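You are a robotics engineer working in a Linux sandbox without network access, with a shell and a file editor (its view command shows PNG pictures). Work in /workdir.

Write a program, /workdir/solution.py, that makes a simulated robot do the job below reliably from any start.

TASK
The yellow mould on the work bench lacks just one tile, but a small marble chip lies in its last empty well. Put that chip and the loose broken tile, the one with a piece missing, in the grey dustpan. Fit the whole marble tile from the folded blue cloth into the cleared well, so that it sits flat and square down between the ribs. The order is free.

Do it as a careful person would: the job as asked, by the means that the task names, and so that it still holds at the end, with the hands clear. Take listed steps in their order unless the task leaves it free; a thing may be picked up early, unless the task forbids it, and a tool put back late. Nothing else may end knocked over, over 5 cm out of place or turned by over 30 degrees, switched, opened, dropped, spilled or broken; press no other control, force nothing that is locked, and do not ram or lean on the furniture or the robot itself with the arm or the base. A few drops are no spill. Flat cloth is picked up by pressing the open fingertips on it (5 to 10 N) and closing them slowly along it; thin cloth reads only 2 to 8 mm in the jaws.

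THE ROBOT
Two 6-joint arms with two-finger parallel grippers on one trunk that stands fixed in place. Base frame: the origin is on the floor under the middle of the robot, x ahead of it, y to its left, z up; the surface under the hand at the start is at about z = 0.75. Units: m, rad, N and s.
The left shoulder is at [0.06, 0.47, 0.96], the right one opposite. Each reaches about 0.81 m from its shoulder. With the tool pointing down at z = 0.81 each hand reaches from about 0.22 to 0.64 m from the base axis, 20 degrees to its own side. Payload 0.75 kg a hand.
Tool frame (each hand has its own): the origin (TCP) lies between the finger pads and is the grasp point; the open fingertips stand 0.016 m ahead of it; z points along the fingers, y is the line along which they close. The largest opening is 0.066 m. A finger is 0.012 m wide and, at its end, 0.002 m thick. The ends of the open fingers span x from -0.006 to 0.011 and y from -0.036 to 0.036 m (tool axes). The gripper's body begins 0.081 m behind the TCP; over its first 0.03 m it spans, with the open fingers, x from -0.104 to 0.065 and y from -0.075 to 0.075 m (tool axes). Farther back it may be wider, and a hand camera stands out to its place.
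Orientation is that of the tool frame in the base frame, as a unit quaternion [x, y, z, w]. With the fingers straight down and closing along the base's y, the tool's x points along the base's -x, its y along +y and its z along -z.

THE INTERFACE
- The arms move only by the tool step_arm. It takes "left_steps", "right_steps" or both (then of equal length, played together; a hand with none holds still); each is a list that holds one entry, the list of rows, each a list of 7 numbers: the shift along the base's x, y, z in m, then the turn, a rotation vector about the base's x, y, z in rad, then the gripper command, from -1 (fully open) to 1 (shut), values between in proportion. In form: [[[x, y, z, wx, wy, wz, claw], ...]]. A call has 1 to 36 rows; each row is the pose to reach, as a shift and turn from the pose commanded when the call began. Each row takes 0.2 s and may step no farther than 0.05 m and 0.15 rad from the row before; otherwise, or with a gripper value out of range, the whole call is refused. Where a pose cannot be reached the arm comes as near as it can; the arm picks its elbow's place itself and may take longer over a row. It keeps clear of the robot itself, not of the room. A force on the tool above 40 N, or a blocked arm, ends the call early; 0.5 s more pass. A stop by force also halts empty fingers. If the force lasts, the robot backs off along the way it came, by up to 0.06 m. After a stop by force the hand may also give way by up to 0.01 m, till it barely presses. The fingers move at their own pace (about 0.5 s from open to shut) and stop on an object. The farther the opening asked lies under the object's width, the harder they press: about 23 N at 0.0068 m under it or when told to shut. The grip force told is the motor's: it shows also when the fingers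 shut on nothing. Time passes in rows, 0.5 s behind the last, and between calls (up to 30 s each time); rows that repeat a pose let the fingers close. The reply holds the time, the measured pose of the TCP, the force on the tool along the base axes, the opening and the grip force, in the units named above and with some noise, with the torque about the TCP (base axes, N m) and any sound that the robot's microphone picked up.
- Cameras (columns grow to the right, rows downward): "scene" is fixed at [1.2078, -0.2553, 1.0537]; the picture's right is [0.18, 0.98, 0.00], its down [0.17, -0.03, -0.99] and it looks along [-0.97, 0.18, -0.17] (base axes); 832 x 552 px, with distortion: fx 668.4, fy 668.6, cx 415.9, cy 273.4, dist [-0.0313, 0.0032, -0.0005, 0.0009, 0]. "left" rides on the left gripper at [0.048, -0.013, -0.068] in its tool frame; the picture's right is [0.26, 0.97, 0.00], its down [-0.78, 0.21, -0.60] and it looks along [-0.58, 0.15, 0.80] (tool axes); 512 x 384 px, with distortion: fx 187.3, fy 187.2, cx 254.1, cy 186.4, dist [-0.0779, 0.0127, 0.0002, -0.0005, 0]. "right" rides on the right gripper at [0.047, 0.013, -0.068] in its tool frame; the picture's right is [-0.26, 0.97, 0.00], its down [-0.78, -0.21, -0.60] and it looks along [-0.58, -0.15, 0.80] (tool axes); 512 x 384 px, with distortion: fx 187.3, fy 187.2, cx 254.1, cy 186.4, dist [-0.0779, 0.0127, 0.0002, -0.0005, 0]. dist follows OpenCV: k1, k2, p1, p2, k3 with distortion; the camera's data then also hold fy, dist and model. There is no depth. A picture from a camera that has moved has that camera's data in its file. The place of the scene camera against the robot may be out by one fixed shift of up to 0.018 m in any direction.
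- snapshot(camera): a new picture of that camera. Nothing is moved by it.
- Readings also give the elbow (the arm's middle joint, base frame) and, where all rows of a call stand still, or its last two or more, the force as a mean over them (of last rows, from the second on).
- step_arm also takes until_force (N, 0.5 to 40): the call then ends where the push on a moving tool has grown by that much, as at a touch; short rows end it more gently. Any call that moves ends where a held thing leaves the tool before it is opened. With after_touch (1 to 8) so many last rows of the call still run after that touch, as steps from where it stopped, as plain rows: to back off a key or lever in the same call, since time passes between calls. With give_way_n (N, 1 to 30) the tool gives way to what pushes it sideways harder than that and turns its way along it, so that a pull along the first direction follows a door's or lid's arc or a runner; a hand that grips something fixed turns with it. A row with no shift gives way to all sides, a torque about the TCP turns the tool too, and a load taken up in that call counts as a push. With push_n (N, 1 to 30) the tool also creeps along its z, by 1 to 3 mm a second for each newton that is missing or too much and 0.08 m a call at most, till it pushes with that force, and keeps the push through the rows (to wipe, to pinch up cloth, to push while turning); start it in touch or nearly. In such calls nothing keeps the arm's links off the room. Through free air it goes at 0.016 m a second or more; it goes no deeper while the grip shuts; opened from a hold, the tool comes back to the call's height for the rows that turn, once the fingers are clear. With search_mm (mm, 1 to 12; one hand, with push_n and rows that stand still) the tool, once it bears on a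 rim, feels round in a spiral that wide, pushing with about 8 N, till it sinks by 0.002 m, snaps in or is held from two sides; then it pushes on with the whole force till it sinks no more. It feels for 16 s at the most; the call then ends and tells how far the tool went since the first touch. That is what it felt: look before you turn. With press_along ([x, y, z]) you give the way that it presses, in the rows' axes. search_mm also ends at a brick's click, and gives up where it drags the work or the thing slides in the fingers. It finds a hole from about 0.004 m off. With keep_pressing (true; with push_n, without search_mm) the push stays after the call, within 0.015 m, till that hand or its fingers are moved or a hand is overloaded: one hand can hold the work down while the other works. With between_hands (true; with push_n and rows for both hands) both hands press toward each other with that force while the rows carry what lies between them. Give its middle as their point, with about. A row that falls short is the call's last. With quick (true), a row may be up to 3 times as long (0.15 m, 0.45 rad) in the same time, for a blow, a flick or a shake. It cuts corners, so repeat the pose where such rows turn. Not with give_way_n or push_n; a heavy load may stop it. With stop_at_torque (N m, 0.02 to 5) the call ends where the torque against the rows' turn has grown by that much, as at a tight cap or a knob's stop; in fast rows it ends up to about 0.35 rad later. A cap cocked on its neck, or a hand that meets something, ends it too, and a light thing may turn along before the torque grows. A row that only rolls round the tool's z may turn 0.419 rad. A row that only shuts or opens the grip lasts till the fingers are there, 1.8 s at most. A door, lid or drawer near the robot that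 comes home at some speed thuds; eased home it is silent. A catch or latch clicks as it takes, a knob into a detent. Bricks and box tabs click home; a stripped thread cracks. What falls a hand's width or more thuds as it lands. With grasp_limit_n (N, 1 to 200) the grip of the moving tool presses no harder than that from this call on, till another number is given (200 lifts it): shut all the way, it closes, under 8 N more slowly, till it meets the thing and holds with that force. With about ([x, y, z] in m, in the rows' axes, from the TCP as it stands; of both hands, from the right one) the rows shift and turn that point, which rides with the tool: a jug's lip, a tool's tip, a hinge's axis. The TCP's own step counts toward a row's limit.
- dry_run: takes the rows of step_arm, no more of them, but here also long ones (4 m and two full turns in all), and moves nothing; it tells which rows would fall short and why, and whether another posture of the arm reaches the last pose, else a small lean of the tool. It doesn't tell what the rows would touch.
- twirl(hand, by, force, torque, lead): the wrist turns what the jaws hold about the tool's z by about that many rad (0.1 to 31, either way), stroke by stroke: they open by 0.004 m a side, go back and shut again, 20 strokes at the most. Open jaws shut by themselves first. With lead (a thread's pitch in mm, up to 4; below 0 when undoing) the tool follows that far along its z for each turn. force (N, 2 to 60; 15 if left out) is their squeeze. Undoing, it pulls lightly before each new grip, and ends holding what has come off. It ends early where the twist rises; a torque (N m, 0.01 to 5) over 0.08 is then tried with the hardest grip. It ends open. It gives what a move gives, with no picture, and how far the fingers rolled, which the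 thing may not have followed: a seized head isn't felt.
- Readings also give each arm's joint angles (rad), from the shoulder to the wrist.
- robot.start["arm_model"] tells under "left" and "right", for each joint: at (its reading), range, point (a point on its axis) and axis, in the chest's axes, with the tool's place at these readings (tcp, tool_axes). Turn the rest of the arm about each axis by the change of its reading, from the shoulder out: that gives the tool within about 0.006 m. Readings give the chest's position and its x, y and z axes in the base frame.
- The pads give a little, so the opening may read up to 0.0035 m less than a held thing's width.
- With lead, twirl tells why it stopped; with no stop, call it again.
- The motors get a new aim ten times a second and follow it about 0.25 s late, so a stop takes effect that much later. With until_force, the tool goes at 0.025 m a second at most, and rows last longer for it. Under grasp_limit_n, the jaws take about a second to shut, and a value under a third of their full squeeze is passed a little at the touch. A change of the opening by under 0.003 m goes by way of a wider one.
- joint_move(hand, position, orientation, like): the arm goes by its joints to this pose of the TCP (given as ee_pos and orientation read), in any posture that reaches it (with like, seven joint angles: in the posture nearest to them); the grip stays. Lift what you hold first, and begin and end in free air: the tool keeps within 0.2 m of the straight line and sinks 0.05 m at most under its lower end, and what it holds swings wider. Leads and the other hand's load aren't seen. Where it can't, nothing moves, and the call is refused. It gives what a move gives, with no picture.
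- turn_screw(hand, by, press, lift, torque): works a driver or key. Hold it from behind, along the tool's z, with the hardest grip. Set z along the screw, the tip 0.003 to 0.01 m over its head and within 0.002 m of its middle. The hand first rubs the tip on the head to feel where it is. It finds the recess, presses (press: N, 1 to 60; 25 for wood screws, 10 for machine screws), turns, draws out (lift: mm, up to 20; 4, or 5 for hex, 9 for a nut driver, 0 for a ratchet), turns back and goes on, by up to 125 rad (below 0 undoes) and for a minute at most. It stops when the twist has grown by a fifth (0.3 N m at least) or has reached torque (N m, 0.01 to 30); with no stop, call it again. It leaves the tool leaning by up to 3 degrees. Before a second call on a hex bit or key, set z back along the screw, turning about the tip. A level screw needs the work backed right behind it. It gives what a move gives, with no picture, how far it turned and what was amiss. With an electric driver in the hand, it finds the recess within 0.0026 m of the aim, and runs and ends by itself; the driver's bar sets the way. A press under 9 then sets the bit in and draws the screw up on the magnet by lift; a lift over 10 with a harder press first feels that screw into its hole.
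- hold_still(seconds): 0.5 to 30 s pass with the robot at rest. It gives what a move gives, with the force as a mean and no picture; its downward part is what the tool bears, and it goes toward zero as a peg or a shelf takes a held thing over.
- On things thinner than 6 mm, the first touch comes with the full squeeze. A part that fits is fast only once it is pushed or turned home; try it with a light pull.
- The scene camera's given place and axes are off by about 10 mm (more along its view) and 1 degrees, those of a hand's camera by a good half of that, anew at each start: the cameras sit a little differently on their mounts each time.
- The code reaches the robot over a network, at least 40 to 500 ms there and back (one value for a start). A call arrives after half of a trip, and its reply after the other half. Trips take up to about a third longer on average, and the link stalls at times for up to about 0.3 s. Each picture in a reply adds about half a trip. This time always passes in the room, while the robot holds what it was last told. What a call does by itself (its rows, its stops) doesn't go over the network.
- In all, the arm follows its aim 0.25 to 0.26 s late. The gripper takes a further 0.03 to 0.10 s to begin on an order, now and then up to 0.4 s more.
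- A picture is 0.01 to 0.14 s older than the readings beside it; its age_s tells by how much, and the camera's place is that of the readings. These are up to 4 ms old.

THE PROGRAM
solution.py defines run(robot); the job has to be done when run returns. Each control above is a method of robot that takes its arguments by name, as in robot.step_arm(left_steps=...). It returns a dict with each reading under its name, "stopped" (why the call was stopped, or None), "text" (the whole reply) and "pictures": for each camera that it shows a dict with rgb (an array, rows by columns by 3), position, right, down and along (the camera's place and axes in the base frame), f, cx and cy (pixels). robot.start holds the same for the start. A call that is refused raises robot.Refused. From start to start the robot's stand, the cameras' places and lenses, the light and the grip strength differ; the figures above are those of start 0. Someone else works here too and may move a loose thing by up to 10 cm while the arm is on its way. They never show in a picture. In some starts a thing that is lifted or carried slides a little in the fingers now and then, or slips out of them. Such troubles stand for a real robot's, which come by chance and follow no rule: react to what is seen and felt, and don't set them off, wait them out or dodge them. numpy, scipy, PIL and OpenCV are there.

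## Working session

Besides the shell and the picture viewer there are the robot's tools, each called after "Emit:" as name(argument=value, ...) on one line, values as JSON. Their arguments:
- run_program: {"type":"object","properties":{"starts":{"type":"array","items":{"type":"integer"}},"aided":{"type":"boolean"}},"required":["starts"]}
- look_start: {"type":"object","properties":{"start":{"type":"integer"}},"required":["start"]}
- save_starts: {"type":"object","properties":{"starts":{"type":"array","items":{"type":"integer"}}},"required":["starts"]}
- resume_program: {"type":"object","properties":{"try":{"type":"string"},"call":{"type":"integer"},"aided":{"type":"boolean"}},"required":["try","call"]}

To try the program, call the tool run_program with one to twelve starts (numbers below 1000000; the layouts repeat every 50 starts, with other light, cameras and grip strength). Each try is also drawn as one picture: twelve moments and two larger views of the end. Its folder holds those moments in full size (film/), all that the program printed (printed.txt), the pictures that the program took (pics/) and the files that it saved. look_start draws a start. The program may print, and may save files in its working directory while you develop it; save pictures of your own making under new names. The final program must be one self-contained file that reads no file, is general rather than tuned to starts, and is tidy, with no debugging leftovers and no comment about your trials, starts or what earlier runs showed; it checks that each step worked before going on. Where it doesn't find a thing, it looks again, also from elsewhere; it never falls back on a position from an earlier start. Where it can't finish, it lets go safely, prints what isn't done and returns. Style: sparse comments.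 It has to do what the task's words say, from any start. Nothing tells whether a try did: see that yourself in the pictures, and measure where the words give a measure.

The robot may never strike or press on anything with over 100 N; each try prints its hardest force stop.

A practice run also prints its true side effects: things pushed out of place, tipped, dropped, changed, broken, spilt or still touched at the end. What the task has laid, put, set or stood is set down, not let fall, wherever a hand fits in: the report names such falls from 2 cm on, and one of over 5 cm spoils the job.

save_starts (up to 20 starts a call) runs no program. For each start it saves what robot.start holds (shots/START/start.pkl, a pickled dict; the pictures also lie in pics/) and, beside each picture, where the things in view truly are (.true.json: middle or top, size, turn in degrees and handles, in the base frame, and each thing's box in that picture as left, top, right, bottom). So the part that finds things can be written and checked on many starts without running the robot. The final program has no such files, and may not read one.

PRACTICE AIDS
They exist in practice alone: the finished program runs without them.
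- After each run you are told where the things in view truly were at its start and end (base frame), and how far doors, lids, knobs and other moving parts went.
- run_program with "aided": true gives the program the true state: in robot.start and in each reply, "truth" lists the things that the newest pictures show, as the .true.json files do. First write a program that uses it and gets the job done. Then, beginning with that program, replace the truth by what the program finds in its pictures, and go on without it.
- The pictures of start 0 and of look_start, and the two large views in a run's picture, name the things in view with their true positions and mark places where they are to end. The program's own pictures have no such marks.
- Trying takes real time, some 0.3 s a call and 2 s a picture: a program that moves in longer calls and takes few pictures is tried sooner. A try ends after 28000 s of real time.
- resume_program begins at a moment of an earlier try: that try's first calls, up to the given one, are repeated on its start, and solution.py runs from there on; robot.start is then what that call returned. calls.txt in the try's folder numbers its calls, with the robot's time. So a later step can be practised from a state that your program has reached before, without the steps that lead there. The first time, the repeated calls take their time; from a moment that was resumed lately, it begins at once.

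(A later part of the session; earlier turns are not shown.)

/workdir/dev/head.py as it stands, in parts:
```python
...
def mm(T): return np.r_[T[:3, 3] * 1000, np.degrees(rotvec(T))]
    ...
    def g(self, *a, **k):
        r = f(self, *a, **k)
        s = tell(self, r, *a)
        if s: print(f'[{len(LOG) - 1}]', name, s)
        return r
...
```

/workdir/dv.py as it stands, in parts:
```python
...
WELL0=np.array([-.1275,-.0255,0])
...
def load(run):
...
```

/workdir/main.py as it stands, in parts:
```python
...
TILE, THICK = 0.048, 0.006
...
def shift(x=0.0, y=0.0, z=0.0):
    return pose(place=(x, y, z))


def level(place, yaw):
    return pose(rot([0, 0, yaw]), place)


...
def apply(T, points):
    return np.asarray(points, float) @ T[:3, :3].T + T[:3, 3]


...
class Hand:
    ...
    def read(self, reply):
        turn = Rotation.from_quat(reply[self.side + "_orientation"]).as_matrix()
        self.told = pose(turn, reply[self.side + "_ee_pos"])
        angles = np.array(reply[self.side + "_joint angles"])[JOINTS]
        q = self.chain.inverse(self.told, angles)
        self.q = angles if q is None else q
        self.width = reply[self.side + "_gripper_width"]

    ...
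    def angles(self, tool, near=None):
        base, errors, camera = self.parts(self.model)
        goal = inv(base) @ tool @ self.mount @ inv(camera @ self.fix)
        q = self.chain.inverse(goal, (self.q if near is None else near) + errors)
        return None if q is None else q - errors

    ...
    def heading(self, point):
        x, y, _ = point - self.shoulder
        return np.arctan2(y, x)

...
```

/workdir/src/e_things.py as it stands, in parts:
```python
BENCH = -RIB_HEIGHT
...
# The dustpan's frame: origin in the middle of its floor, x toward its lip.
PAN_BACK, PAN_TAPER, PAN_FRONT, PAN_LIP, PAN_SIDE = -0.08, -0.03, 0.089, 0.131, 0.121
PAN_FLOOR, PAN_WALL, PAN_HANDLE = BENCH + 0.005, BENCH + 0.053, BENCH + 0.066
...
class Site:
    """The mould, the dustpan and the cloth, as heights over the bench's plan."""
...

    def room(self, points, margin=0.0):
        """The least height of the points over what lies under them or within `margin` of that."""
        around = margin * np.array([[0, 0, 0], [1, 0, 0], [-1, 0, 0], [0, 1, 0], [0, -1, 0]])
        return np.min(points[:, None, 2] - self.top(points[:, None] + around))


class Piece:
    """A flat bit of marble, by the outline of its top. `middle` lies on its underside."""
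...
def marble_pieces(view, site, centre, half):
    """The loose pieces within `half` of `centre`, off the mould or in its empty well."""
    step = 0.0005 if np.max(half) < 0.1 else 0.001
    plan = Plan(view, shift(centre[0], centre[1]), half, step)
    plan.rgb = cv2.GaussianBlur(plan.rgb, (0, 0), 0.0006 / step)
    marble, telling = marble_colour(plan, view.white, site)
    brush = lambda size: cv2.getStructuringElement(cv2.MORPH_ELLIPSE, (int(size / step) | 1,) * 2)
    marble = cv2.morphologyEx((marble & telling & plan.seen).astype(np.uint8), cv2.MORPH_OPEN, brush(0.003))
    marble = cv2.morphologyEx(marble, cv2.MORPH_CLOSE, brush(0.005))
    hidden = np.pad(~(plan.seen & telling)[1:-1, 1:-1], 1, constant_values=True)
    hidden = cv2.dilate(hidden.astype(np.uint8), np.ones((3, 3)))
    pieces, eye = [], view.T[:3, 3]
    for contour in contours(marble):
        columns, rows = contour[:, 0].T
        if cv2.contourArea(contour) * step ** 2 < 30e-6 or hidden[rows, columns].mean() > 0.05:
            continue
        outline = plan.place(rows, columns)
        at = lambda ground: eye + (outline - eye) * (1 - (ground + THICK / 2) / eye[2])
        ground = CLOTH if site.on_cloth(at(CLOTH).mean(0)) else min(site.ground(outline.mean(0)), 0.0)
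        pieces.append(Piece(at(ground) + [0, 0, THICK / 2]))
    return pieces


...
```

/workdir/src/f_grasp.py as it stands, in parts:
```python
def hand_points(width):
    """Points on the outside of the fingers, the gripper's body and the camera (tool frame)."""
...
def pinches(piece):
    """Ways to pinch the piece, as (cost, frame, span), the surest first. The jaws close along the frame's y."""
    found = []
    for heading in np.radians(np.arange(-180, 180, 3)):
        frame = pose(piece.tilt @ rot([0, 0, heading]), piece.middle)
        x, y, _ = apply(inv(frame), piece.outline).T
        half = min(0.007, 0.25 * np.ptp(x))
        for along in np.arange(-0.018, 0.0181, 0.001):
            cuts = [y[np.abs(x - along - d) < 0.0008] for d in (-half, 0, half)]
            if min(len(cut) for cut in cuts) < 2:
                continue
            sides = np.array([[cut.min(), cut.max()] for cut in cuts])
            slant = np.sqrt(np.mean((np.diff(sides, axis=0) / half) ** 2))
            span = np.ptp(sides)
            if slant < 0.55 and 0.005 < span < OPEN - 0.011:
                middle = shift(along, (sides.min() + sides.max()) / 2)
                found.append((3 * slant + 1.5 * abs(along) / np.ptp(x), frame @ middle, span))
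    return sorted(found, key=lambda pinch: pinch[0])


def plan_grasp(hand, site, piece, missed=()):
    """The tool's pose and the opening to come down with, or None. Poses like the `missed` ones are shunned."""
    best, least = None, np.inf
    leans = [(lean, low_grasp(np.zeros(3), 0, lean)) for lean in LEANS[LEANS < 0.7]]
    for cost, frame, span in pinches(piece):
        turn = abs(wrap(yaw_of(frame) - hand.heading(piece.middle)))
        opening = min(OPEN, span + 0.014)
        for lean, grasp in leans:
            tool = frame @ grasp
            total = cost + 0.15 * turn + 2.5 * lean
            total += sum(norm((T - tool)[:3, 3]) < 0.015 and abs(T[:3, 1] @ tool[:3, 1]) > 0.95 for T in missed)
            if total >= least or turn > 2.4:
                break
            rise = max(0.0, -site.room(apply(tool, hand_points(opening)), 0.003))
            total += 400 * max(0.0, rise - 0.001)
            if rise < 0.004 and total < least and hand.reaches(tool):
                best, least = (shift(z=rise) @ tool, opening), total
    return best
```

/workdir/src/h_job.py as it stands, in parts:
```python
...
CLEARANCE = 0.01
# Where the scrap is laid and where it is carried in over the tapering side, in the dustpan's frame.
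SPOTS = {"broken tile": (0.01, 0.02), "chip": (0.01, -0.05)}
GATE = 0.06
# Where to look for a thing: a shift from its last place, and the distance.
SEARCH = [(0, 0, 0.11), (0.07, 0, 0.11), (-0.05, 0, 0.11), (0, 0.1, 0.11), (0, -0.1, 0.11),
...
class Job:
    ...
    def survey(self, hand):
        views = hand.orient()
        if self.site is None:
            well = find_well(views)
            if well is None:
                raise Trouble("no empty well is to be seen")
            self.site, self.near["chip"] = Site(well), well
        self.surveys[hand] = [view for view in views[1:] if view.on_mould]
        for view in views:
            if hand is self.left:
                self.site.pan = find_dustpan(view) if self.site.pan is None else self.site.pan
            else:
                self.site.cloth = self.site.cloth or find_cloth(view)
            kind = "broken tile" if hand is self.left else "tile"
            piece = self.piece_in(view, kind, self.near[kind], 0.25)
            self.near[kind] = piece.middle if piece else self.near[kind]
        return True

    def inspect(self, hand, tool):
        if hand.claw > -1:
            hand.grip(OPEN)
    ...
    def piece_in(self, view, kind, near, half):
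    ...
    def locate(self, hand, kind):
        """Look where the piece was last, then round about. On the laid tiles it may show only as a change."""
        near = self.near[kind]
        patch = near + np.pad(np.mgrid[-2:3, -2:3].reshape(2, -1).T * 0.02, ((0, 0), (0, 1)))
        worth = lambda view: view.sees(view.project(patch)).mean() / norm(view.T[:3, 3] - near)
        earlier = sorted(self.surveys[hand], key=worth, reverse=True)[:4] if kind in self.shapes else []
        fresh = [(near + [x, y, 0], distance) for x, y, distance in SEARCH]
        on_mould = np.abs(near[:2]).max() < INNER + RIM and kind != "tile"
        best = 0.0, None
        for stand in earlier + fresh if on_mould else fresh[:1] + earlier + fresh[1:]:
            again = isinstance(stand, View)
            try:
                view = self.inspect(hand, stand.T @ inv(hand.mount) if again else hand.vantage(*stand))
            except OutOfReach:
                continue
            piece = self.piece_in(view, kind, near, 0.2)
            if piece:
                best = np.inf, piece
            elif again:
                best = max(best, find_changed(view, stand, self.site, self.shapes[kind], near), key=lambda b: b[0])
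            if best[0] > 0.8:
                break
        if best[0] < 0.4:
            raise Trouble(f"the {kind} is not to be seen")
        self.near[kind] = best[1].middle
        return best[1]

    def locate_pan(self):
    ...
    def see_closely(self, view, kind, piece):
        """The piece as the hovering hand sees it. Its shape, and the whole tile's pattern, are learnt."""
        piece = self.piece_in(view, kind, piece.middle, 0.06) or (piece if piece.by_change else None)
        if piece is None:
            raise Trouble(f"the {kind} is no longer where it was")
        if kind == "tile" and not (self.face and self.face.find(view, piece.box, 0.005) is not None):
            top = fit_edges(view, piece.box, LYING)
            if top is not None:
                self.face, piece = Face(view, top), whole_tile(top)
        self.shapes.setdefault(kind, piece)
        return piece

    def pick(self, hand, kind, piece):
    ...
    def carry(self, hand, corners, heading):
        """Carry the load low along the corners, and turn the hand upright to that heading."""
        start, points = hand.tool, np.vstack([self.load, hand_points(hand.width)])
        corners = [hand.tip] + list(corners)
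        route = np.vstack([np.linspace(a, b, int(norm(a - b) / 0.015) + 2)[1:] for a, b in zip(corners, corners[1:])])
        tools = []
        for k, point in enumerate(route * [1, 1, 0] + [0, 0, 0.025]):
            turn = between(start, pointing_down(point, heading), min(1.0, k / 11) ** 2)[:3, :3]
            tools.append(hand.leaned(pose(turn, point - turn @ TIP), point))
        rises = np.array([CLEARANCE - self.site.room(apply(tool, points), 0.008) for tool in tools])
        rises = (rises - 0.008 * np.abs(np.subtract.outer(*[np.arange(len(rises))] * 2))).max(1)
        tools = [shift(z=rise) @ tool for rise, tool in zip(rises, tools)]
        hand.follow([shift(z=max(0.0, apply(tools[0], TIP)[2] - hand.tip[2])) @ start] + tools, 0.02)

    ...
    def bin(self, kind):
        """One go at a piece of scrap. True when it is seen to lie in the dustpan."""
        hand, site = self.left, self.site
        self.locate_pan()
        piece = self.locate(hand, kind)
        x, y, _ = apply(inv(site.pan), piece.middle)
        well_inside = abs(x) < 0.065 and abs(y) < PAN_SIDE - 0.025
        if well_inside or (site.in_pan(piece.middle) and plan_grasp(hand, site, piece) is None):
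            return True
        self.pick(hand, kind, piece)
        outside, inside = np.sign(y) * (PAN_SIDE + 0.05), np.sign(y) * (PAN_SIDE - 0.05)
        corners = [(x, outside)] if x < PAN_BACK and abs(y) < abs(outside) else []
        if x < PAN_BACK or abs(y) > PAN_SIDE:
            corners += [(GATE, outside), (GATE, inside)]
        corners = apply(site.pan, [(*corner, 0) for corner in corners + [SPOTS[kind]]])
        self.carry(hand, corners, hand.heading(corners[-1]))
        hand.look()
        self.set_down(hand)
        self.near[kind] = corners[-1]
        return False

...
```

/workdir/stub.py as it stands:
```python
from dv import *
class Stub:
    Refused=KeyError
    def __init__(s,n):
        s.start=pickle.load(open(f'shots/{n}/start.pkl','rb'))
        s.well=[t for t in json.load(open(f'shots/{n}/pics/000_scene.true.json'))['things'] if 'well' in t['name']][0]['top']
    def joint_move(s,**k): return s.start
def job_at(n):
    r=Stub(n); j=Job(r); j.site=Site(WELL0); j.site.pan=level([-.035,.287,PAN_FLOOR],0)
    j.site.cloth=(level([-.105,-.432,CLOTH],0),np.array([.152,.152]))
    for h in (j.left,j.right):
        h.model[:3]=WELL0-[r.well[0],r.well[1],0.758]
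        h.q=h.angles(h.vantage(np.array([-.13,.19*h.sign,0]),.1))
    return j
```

```bash
cd /workdir && python3 - <<'E'
def sub(path, old, new, count=1):
    s=open(path).read()
    assert old in s, (path, old)
    open(path,'w').write(s.replace(old,new,count))
p='src/e_things.py'
sub(p,'''        around = margin * np.array''','''        points = points[points[:, 2] < points[:, 2].min() + PAN_HANDLE - BENCH]
        around = margin * np.array''')
p='src/f_grasp.py'
sub(p,"for along in np.arange(-0.018, 0.0181, 0.001):","for along in np.linspace(-0.38, 0.38, 17) * np.ptp(x):")
sub(p,'''    for cost, frame, span in pinches(piece):
''','''    for cost, frame, span in pinches(piece):
        if cost >= least:
            break
''')
sub(p,'''        for lean, grasp in leans:
''','''        points = hand_points(opening)
        for lean, grasp in leans:
''')
sub(p,"apply(tool, hand_points(opening)), 0.003))","apply(tool, points), 0.003))")
p='src/h_job.py'
sub(p,'''        rises = np.array([CLEARANCE - self.site.room(apply(tool, points), 0.008) for tool in tools])
''','''        margins = np.minimum(0.008, 0.2 * norm((route - hand.tip)[:, :2], axis=1))
        rises = np.array([CLEARANCE - self.site.room(apply(tool, points), m) for tool, m in zip(tools, margins)])
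''')
sub(p,'''        outside, inside = np.sign(y) * (PAN_SIDE + 0.05), np.sign(y) * (PAN_SIDE - 0.05)
        corners = [(x, outside)] if x < PAN_BACK and abs(y) < abs(outside) else []
        if x < PAN_BACK or abs(y) > PAN_SIDE:
            corners += [(GATE, outside), (GATE, inside)]
        corners = apply(site.pan, [(*corner, 0) for corner in corners + [SPOTS[kind]]])
        self.carry(hand, corners, hand.heading(corners[-1]))
''','''        corners = site.way_into_pan(hand.tip, SPOTS[kind])
        self.carry(hand, corners, hand.heading(corners[-1]))
''')
sub(p,'''# Where the scrap is laid and where it is carried in over the tapering side, in the dustpan's frame.
SPOTS = {"broken tile": (0.01, 0.02), "chip": (0.01, -0.05)}
GATE = 0.06
''','''# Where the scrap is laid, in the dustpan's frame.
SPOTS = {"broken tile": (0.01, 0.02), "chip": (0.01, -0.05)}
''')
sub(p,'''            self.near[kind] = piece.middle if piece else self.near[kind]
''','''            self.near[kind] = piece.middle if piece else self.near[kind]
            chip = self.piece_in(view, "chip", self.site.well, 0.03) if hand is self.left else None
            if chip:
                self.shapes["chip"] = chip
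''')
sub(p,'''        self.near[kind] = best[1].middle
''','''        self.near[kind] = best[1].middle
        self.shapes.setdefault(kind, best[1])
''')
sub(p,'''        self.shapes.setdefault(kind, piece)
        return piece
''','''        return piece
''')
sub(p,"Its shape, and the whole tile's pattern, are learnt.","The whole tile's pattern is learnt here.")
p='src/e_things.py'
sub(p,'''    def room(self''','''    def way_into_pan(self, start, spot):
        """Corners of a low way to the spot: round the dustpan's back and in where its side has tapered off."""
        x, y, _ = apply(inv(self.pan), start)
        behind, outside = min(x, PAN_BACK - 0.058), np.sign(y) * (PAN_SIDE + 0.065)
        corners = [(behind, y), (behind, outside)] if x < PAN_BACK and abs(y) < PAN_SIDE + 0.03 else []
        if x < PAN_BACK or abs(y) > PAN_SIDE:
            corners += [(PAN_GATE - 0.04, outside), (PAN_GATE, 0.75 * outside), (PAN_GATE, 0.4 * outside)]
        return apply(self.pan, [(*corner, 0) for corner in corners + [spot]])

    def room(self''')
sub(p,"PAN_BACK, PAN_TAPER, PAN_FRONT, PAN_LIP, PAN_SIDE = -0.08, -0.03, 0.089, 0.131, 0.121","PAN_BACK, PAN_TAPER, PAN_GATE, PAN_FRONT, PAN_LIP, PAN_SIDE = -0.08, -0.03, 0.065, 0.089, 0.131, 0.121")
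E
python3 build.py; cat > t36.py <<'E'
from stub import *
V=load('019_start12'); site=Site(WELL0); site.pan=level([-.035,.287,PAN_FLOOR],0)
P=[p for p in marble_pieces(V[9],site,(-.164,.185),.06) if p.kind=='broken tile'][0]
C=[p for p in marble_pieces(V[23],site,WELL0,.03) if p.kind=='chip'][0]
for n,piece,kind in ((0,P,'broken tile'),(1,P,'broken tile'),(0,Piece(P.outline+[.007,.044,0]),'broken tile'),(0,Piece(P.outline+[0,.09,0]),'broken tile'),(0,C,'chip'),(1,C,'chip')):
    j=job_at(n); h=j.left; t=time.time(); g=plan_grasp(h,j.site,piece); print(n,kind,'%.1f s'%(time.time()-t),None if g is None else (mm(g[0]),g[1]))
    if g is None: continue
    j.load=apply(inv(g[0]),np.vstack([piece.outline[::4],piece.outline[::4]-[0,0,THICK]]))
    h.q=h.angles(shift(z=.014)@g[0]); h.width=g[1]-.014
    def follow(tools,*a): print('  ',' '.join('%d,%d:%d'%tuple(1000*apply(T,j.load).mean(0)-[0,0,3]) for T in tools))
    h.follow=follow
    c=j.site.way_into_pan(h.tip,SPOTS[kind]); j.carry(h,c,h.heading(c[-1]))
E
python3 t36.py
```

```text
0 broken tile 0.1 s (array([-169.7,  182.3,    8. ,    4.7,  179.9,    0. ]), np.float64(0.06202666316923271))
   -163,186:5 -163,186:2 -163,172:9 -163,159:10 -163,145:10 -163,131:10 -163,117:11 -163,104:11 -148,103:11 -133,103:11 -118,102:12 -103,102:14 -89,101:14 -74,101:17 -59,101:19 -45,102:20 -30,102:21 -15,102:20 -1,102:23 6,111:26 14,121:34 22,130:40 30,139:40 38,148:37 38,161:38 38,174:38 38,187:37 38,200:35 39,213:27 32,225:19 25,236:10 19,248:9 12,260:8 5,271:7 -1,283:7 -8,295:7 -14,307:7
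1 broken tile 0.2 s (array([-169.7,  182.3,    8. ,    4.7,  179.9,    0. ]), np.float64(0.06202666316923271))
   -163,186:5 -163,186:2 -163,172:9 -163,159:11 -163,145:11 -163,131:11 -163,118:11 -163,104:11 -148,104:11 -133,103:11 -118,103:11 -103,103:11 -88,102:10 -74,102:10 -59,102:10 -44,102:10 -29,102:10 -14,102:10 0,102:10 7,111:16 15,121:24 23,130:32 31,139:32 39,149:31 39,162:31 39,175:33 39,188:33 39,201:32 39,214:24 33,226:16 26,237:8 19,249:6 12,261:6 5,273:6 -1,285:6 -8,296:6 -15,308:6
0 broken tile 1.7 s (array([-166.1,  214.8,    9.9,  -84.3,  137.6,   15.6]), np.float64(0.04242680683257706))
   -156,230:25 -164,230:25 -164,215:33 -164,201:41 -163,185:49 -162,170:56 -161,154:57 -159,138:49 -158,121:40 -157,104:31 -142,100:22 -128,97:20 -115,93:19 -100,93:18 -85,93:18 -70,93:16 -55,93:14 -41,93:14 -26,93:13 -11,93:13 3,93:19 11,102:19 19,111:20 27,121:28 35,130:30 43,139:32 43,152:35 43,165:33 43,178:30 43,191:26 43,204:24 36,216:15 29,228:12 22,240:14 15,252:15 8,264:17 1,275:17 -5,287:17 -12,299:17
0 broken tile 2.6 s None
0 chip 2.0 s (array([-128.9,  -23.9,   12.9,   56.9,  137.3,  -16.8]), np.float64(0.023663758030768325))
   -127,-25:9 -118,-14:5 -108,-3:11 -98,6:11 -89,17:11 -79,28:11 -70,39:11 -60,49:11 -51,60:11 -41,71:17 -32,81:19 -22,92:16 -13,103:17 -5,112:15 2,121:14 10,131:16 18,140:24 26,149:28 26,162:30 26,175:31 26,188:28 26,201:20 26,214:13 15,219:8 4,224:8 -6,229:8 -17,233:8 -27,238:9
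1 chip 0.1 s (array([-127.9,  -27.7,   11. ,  142.8,  109.6,    0. ]), np.float64(0.0214040612607784))
   -127,-25:8 -117,-14:5 -108,-4:11 -98,6:11 -88,16:11 -78,26:11 -68,37:11 -58,47:11 -49,58:11 -39,68:11 -29,79:11 -19,89:11 -9,100:11 -1,109:11 6,119:11 14,128:11 22,137:19 30,146:27 30,159:30 30,173:31 30,186:28 30,199:20 30,212:12 19,216:7 8,221:7 -2,226:7 -13,231:7 -24,236:7
```

```bash
cd /workdir && ls && ls src dev && wc -l src/*.py && cat build.py
```

```text
build.py
dev
dv.py
exp2.py
exp3.py
exp_head.py
kin.py
main.py
montage.py
pics
runs
shots
solution.py
src
src_v1
start0
stub.py
t1.py
t10.py
t11.py
t12.py
t13.py
t14.py
t15.py
t16.py
t17.py
t18.py
t19.py
t2.py
t20.py
t21.py
t22.py
t23.py
t24.py
t25.py
t26.py
t27.py
t28.py
t29.py
t3.py
t30.py
t31.py
t32.py
t33.py
t34.py
t35.py
t36.py
t4.py
t5.py
t6.py
t7.py
t8.py
t9.py
tmp
truths.py
vis.py
dev:
e1.py
e2.py
e3.py
e4.py
e5.py
e6.py
e7.py
e8.py
e9.py
full.py
head.py

src:
a_geometry.py
b_view.py
c_mould.py
d_hand.py
e_things.py
f_grasp.py
g_tile.py
h_job.py
  128 src/a_geometry.py
  129 src/b_view.py
   85 src/c_mould.py
  263 src/d_hand.py
  235 src/e_things.py
   63 src/f_grasp.py
   95 src/g_tile.py
  315 src/h_job.py
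 1313 total
import glob,sys
src=''.join(open(f).read() for f in sorted(glob.glob('/workdir/src/*.py')))
open('/workdir/main.py','w').write(src)
if len(sys.argv)>1:
    extra='' if sys.argv[1]=='final' else ''.join('\n\n'+open(f).read() for f in sys.argv[1:])
    open('/workdir/solution.py','w').write(src+extra)
```

```bash
cd /workdir && cat src/a_geometry.py src/b_view.py src/c_mould.py
```

```text
"""Clear the mould's last well, bin the scrap and fit the whole tile.

The mould's grid serves as a calibration target: it tells where the hand
cameras truly are. Every grasp and the fit itself are steered by those cameras.
"""
import cv2
import numpy as np
from numpy.linalg import inv, norm
from scipy.ndimage import gaussian_filter1d, map_coordinates
from scipy.optimize import least_squares
from scipy.spatial.transform import Rotation

# Sizes of the things (m). The mould's frame lies in the plane of its rib tops.
PITCH, CELLS, WELL, RIM = 0.051, 6, 0.049, 0.010
RIB_HEIGHT, WELL_DEPTH = 0.008, 0.005
TILE, THICK = 0.048, 0.006
BENCH_GUESS = 0.75

# The gripper, in its tool frame. A finger's outline has y counted from its pad.
OPEN = 0.066
TIP = np.array([0.003, 0.0, 0.016])
FINGER = np.array([[0.01176, 0.011, -0.005], [0.00815, 0.00022, 0.01647],
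                   [-0.00181, -0.00011, 0.01553], [-0.01516, 0.00357, -0.02]])
JOINTS = [0, 1, 3, 4, 5, 6]
# With a straighter elbow the joints' friction alone reads as a force near the robot's limit.
ELBOW_BEND = 0.95


class Trouble(Exception):
    pass


class OutOfReach(Trouble):
    pass


def rot(vector):
    return cv2.Rodrigues(np.array(vector, float))[0]


def rotvec(matrix):
    return Rotation.from_matrix(matrix[:3, :3]).as_rotvec()


def pose(turn=np.eye(3), place=(0, 0, 0)):
    T = np.eye(4)
    T[:3, :3], T[:3, 3] = turn, place
    return T


def shift(x=0.0, y=0.0, z=0.0):
    return pose(place=(x, y, z))


def level(place, yaw):
    return pose(rot([0, 0, yaw]), place)


def twist(d):
    return pose(rot(d[3:]), d[:3])


def untwist(T):
    return np.r_[T[:3, 3], rotvec(T)]


def apply(T, points):
    return np.asarray(points, float) @ T[:3, :3].T + T[:3, 3]


def between(A, B, t):
    turn = rot(t * rotvec(B[:3, :3] @ A[:3, :3].T)) @ A[:3, :3]
    return pose(turn, A[:3, 3] + t * (B[:3, 3] - A[:3, 3]))


def yaw_of(T):
    return np.arctan2(T[1, 0], T[0, 0])


def wrap(angle, period=2 * np.pi):
    return (angle + period / 2) % period - period / 2


def pointing_down(tip, yaw=0.0, lean=0.0):
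    """Tool pose with its fingertips at `tip`; they lean toward the heading `yaw`."""
    turn = rot([0, 0, yaw]) @ rot([0, -lean, 0]) @ np.diag([-1.0, 1.0, -1.0])
    return pose(turn, np.asarray(tip) - turn @ TIP)


class Chain:
    """Kinematics of one arm, as its motors tell them."""

    def __init__(self, start, side):
        model = start["arm_model"][side]
        chest = pose(Rotation.from_matrix(np.array(start["chest axes"]).T).as_matrix(), start["chest position"])
        axes = np.array(model["axis"])[JOINTS] @ chest[:3, :3].T
        self.axes = axes / norm(axes, axis=1)[:, None]
        self.points = apply(chest, np.array(model["point"])[JOINTS])
        self.zero = np.array(model["at"])[JOINTS]
        self.limits = np.array(model["range"])[JOINTS]
        self.home = chest @ pose(Rotation.from_matrix(np.array(model["tool_axes"]).T).as_matrix(), model["tcp"])
        tool, _, points = self.links(np.array([0, 0, ELBOW_BEND, 0, 0, 0]))
        self.wrist, self.stretch = apply(inv(tool), points[4]), norm(points[4] - points[1])

    def links(self, q):
        R, p, axes, points = np.eye(3), np.zeros(3), [], []
        for axis, point, angle in zip(self.axes, self.points, q - self.zero):
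            axes.append(R @ axis)
            points.append(R @ point + p)
            R = R @ rot(axis * angle)
            p = points[-1] - R @ point
        return pose(R, p) @ self.home, np.array(axes), np.array(points)

    def forward(self, q):
        return self.links(q)[0]

    def inverse(self, goal, q):
        """Joint angles near q that give the pose, or None."""
        q = np.array(q, float)
        for _ in range(40):
            T, axes, points = self.links(q)
            error = np.r_[goal[:3, 3] - T[:3, 3], rotvec(goal[:3, :3] @ T[:3, :3].T)]
            if np.abs(error).max() < 1e-6:
                return q
            J = np.vstack([np.cross(axes, T[:3, 3] - points).T, axes.T])
            step = np.linalg.solve(J.T @ J + 1e-6 * np.eye(6), J.T @ error)
            q = np.clip(q + step * min(1.0, 0.3 / np.abs(step).max()), *self.limits.T)
        return None


class View:
    """One picture; `T` is the best estimate of where its camera stood."""

    def __init__(self, picture):
        self.rgb = np.asarray(picture["rgb"], np.float32)
        self.focal = np.array([picture["f"], picture.get("fy", picture["f"])])
        self.centre = np.array([picture["cx"], picture["cy"]])
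        self.dist = np.array(picture.get("dist", np.zeros(5)), float)
        axes = np.array([picture["right"], picture["down"], picture["along"]]).T
        self.told = pose(Rotation.from_matrix(axes).as_matrix(), picture["position"])
        self.T = self.told
        self.clear = np.ones(self.rgb.shape[:2], np.float32)

    def pixel(self, Q):
        z = np.maximum(Q[..., 2], 1e-4)
        x, y = Q[..., 0] / z, Q[..., 1] / z
        r2 = np.minimum(x * x + y * y, 30.0)
        k1, k2, p1, p2, k3 = self.dist
        gain = 1 + r2 * (k1 + r2 * (k2 + r2 * k3))
        u = np.stack([x * gain + 2 * p1 * x * y + p2 * (r2 + 2 * x * x),
                      y * gain + p1 * (r2 + 2 * y * y) + 2 * p2 * x * y], -1)
        return np.clip(u * self.focal + self.centre, -1e4, 1e4)

    def project(self, points):
        return self.pixel(apply(inv(self.T), points))

    def sees(self, u):
        return map_coordinates(self.clear, [u[..., 1], u[..., 0]], order=1) > 0.99

    def lines(self, X, points, directions):
        """Pixels and picture normals of points on the lines of a model at X (camera frame)."""
        u = self.pixel(apply(X, points))
        d = self.pixel(apply(X, points + 1e-4 * directions)) - u
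        d /= norm(d, axis=1)[:, None] + 1e-12
        return u, np.c_[-d[:, 1], d[:, 0]]

    def align(self, X, points, found, normals, weights, scale, prior):
        """Robust fit of X to the lines found. Gives X, residuals and the information matrix."""
        X0, spread = prior
        for _ in range(4):
            u = self.pixel(apply(X, points))
            residual = ((found - u) * normals).sum(1)
            J = np.stack([((self.pixel(apply(X @ twist(e), points)) - u) * normals).sum(1) / 1e-5
                          for e in 1e-5 * np.eye(6)], 1)
            JW = J.T * (weights / (1 + (residual / scale) ** 2) ** 2)
            info = JW @ J
            X = X @ twist(np.linalg.solve(info + np.diag(spread ** -2.0),
                                          JW @ residual + untwist(inv(X) @ X0) / spread ** 2))
        return X, ((found - self.pixel(apply(X, points))) * normals).sum(1), info


class Plan:
    """A picture redrawn as seen from straight above the plane z = 0 of `frame`."""

    def __init__(self, view, frame, half, step):
        self.frame, self.step = frame, step
        self.count = np.round(np.broadcast_to(half, 2) / step).astype(int)
        self.x, self.y = np.meshgrid(*[np.arange(-n, n + 1) * step for n in self.count], indexing="ij")
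        self.points = apply(frame, np.stack([self.x, self.y, np.zeros_like(self.x)], -1))
        u = view.project(self.points).astype(np.float32)
        self.rgb = cv2.remap(view.rgb, u[..., 0], u[..., 1], cv2.INTER_LINEAR)
        self.seen = cv2.remap(view.clear, u[..., 0], u[..., 1], cv2.INTER_LINEAR) > 0.99

    def place(self, row, column):
        local = np.stack([row - self.count[0], column - self.count[1], np.zeros_like(row)], -1)
        return apply(self.frame, local * self.step)


def sample(image, u):
    return map_coordinates(image, [u[..., 1], u[..., 0]], order=1, mode="nearest")


def profiles(image, u, normals, offsets):
    along = np.c_[normals[:, 1], -normals[:, 0]]
    path = u[:, None] + offsets[None, :, None] * normals[:, None]
    return sum(sample(image, path + k * along[:, None]) for k in (-1, 0, 1)) / 3


def peaks(response, offsets):
    k = np.clip(response.argmax(1), 1, len(offsets) - 2)
    a, b, c = (response[np.arange(len(k)), k + d] for d in (-1, 0, 1))
    fine = np.clip(0.5 * (a - c) / np.minimum(a - 2 * b + c, -1e-6), -1, 1)
    return offsets[k] + fine * (offsets[1] - offsets[0]), np.where((b >= a) & (b >= c), b, 0.0)


def finger_lines(width):
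    """Points along the outlines of both fingers; their picture normals point outward."""
    points, directions = [], []
    for side in (1, -1):
        corners = (FINGER + [0, width / 2, 0]) * [1, side, 1]
        for k, ts in enumerate((np.linspace(0, 0.88, 12), np.linspace(0.2, 0.8, 7), np.linspace(0.08, 1, 16))):
            edge = corners[k + 1] - corners[k]
            points.append(corners[k] + ts[:, None] * edge)
            directions.append(np.tile(side * edge / norm(edge), (len(ts), 1)))
    return np.vstack(points), np.vstack(directions)


def find_mount(views, nominal, width):
    """Where the camera sits on the hand, from the fingers' outline in the mean of some pictures."""
    view = views[0]
    grey = np.mean([v.rgb.mean(2) for v in views], 0)
    soft = cv2.GaussianBlur(np.log(grey + 20), (0, 0), 1.5)
    points, directions = finger_lines(width)
    normals = view.lines(inv(nominal), points, directions)[1]
    grid = np.mgrid[-0.024:0.0241:0.0015, -0.015:0.0151:0.0015, -0.018:0.0181:0.003].reshape(3, -1).T
    u = view.pixel(apply(inv(nominal), points[None] - grid[:, None]))
    contrast = np.minimum(sample(soft, u + 3 * normals) - sample(soft, u - 3 * normals), 0.8)
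    X = inv(shift(*grid[contrast.mean(1).argmax()]) @ nominal)
    prior = inv(nominal), np.array([0.04] * 3 + [0.012] * 3)
    for reach in (6, 4, 2, 2):
        u, normals = view.lines(X, points, directions)
        offsets = np.arange(-reach, reach + 0.01, 0.25)
        offset, step = peaks(4 * gaussian_filter1d(profiles(grey, u, normals, offsets), 3, order=1), offsets)
        X, residual, _ = view.align(X, points, u + offset[:, None] * normals, normals, step > 3, reach / 3, prior)
    return inv(X) if np.mean((step > 3) & (np.abs(residual) < 0.7)) > 0.7 else None


def mask_fingers(view, mount, width):
    outline = np.vstack([[[0.027, 0.075, -0.045], [0.023, 0.042, -0.03], [0.0138, 0.017, -0.017]],
                         FINGER, [[-0.027, 0.005, -0.05], [-0.03, 0.004, -0.08], [0.0, 0.06, -0.075]]])
    ts = np.linspace(0, 1, 8, endpoint=False)[:, None]
    outline = np.vstack([a + ts * (b - a) for a, b in zip(outline, np.roll(outline, -1, 0))])
    hidden = np.zeros(view.clear.shape, np.uint8)
    for side in (1, -1):
        u = view.pixel(apply(inv(mount), (outline + [0, width / 2, 0]) * [1, side, 1]))
        cv2.fillPoly(hidden, [np.round(u).astype(np.int32)], 1)
    view.clear = 1 - cv2.dilate(hidden, np.ones((5, 5), np.uint8)).astype(np.float32)


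def grid_lines(offsets, along):
    points, directions = [], []
    for offset in offsets:
        for axis in (0, 1):
            p = np.zeros((len(along), 3))
            p[:, axis], p[:, 1 - axis] = offset, along
            points.append(p)
            directions.append(np.tile(np.eye(3)[1 - axis], (len(along), 1)))
    return np.vstack(points), np.vstack(directions)


CENTRES = (np.arange(CELLS) - (CELLS - 1) / 2) * PITCH
INNER = CENTRES[-1] + WELL / 2
RIBS = grid_lines(CENTRES[1:] - PITCH / 2, (CENTRES[:, None] + np.linspace(-0.02, 0.02, 9)).ravel())
RIMS = grid_lines([-INNER - RIM / 2, INNER + RIM / 2], np.linspace(-INNER, INNER, 30))


def fit_ribs(view, X, reaches):
    """Refine the mould's pose in the camera frame. Gives it, the ribs' count and the information."""
    warm = view.rgb[..., 0] - 0.6 * view.rgb[..., 2]
    points, directions = RIBS
    prior = X, np.array([0.05] * 3 + [0.2] * 3)
    rows = np.arange(len(points))
    eye = inv(X)[:3, 3]
    steep = eye[2] > 0.4 * norm(points - eye, axis=1)
    for reach in reaches:
        u, normals = view.lines(X, points, directions)
        beside = view.pixel(apply(X, points + 0.001 * np.cross(directions, [0, 0, 1])))
        size = np.abs(((beside - u) * normals).sum(1))
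        offsets = np.arange(-reach - 5, reach + 5.01, 0.5)
        profile = gaussian_filter1d(profiles(warm, u, normals, offsets), 1.4)
        gap = np.clip(np.round(3 + 2.6 * size), 4, 10).astype(int)[:, None]
        middle = np.arange(10, len(offsets) - 10)[None]
        before, after = profile[rows[:, None], middle - gap], profile[rows[:, None], middle + gap]
        ridge = profile[:, 10:-10] - (before + after) / 2
        offset, height = peaks(ridge, offsets[10:-10])
        height -= np.abs(before - after)[rows, ridge.argmax(1)] / 2
        found = u + offset[:, None] * normals
        good = view.sees(found + 3 * normals) & view.sees(found - 3 * normals) & (height > 8) & (size > 0.15) & steep
        weights = good * np.minimum(height / 25, 1)
        X, residual, info = view.align(X, points, found, normals, weights, max(0.6, reach / 2.5), prior)
    count = np.sum(good & (np.abs(residual) < 0.7))
    return X, count if count > 0.7 * good.sum() else 0, info


def rim_contrast(view, X):
    """How much more orange the rim's supposed place is than what lies beside it."""
    points, directions = RIMS
    across = 0.016 * np.cross(directions, [0, 0, 1])
    spots = [view.pixel(apply(X, points + k * across)) for k in (0, -1, 1)]
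    on, a, b = (sample(view.rgb[..., 0] - view.rgb[..., 2], u) for u in spots)
    seen = view.sees(spots[0])
    return np.clip(on - np.maximum(a, b), -40, 40)[seen].sum() / max(seen.sum(), 15)


def find_mould(view, height):
    """Search the whole bench. Gives the mould's pose in the camera frame, or None."""
    step = 0.004
    plan = Plan(view, shift(0.55, 0, height), (0.5, 0.75), step)
    orange = np.clip(plan.rgb[..., 0] - plan.rgb[..., 2], -20, 110) * plan.seen
    orange = cv2.GaussianBlur(orange, (0, 0), 2)
    x, y = np.mgrid[-56:57, -56:57] * step
    guesses = []
    for yaw in np.radians(np.arange(-44, 45, 4)):
        c, s = np.cos(yaw), np.sin(yaw)
        out = np.maximum(np.abs(c * x + s * y), np.abs(c * y - s * x)) - INNER
        rim, near = (out > 0) & (out < RIM), (out > -0.035) & (out < 0)
        far = (out > RIM) & (out < 0.03)
        shape = rim / rim.sum() - 0.75 * near / near.sum() - 0.25 * far / far.sum()
        score = cv2.filter2D(orange, -1, shape.astype(np.float32), borderType=cv2.BORDER_CONSTANT)
        guesses.append((score.max(), level(plan.points.reshape(-1, 3)[score.argmax()], yaw)))
    guesses.sort(key=lambda g: -g[0])
    rng = np.random.default_rng(0)
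    for attempt in range(24):
        X = inv(view.T) @ guesses[attempt % 3][1] @ twist(rng.normal(0, [0.006] * 3 + [0.04] * 3) * (attempt > 0))
        X, count, _ = fit_ribs(view, X, (10, 8, 6, 4, 3, 2))
        if count < 80:
            continue
        steps = [X @ shift(i * PITCH, j * PITCH) for i in (-1, 0, 1) for j in (-1, 0, 1)]
        X, count, _ = fit_ribs(view, max(steps, key=lambda Y: rim_contrast(view, Y)), (3, 2))
        if count >= 80 and rim_contrast(view, X) > 12:
            return X
    return None
```

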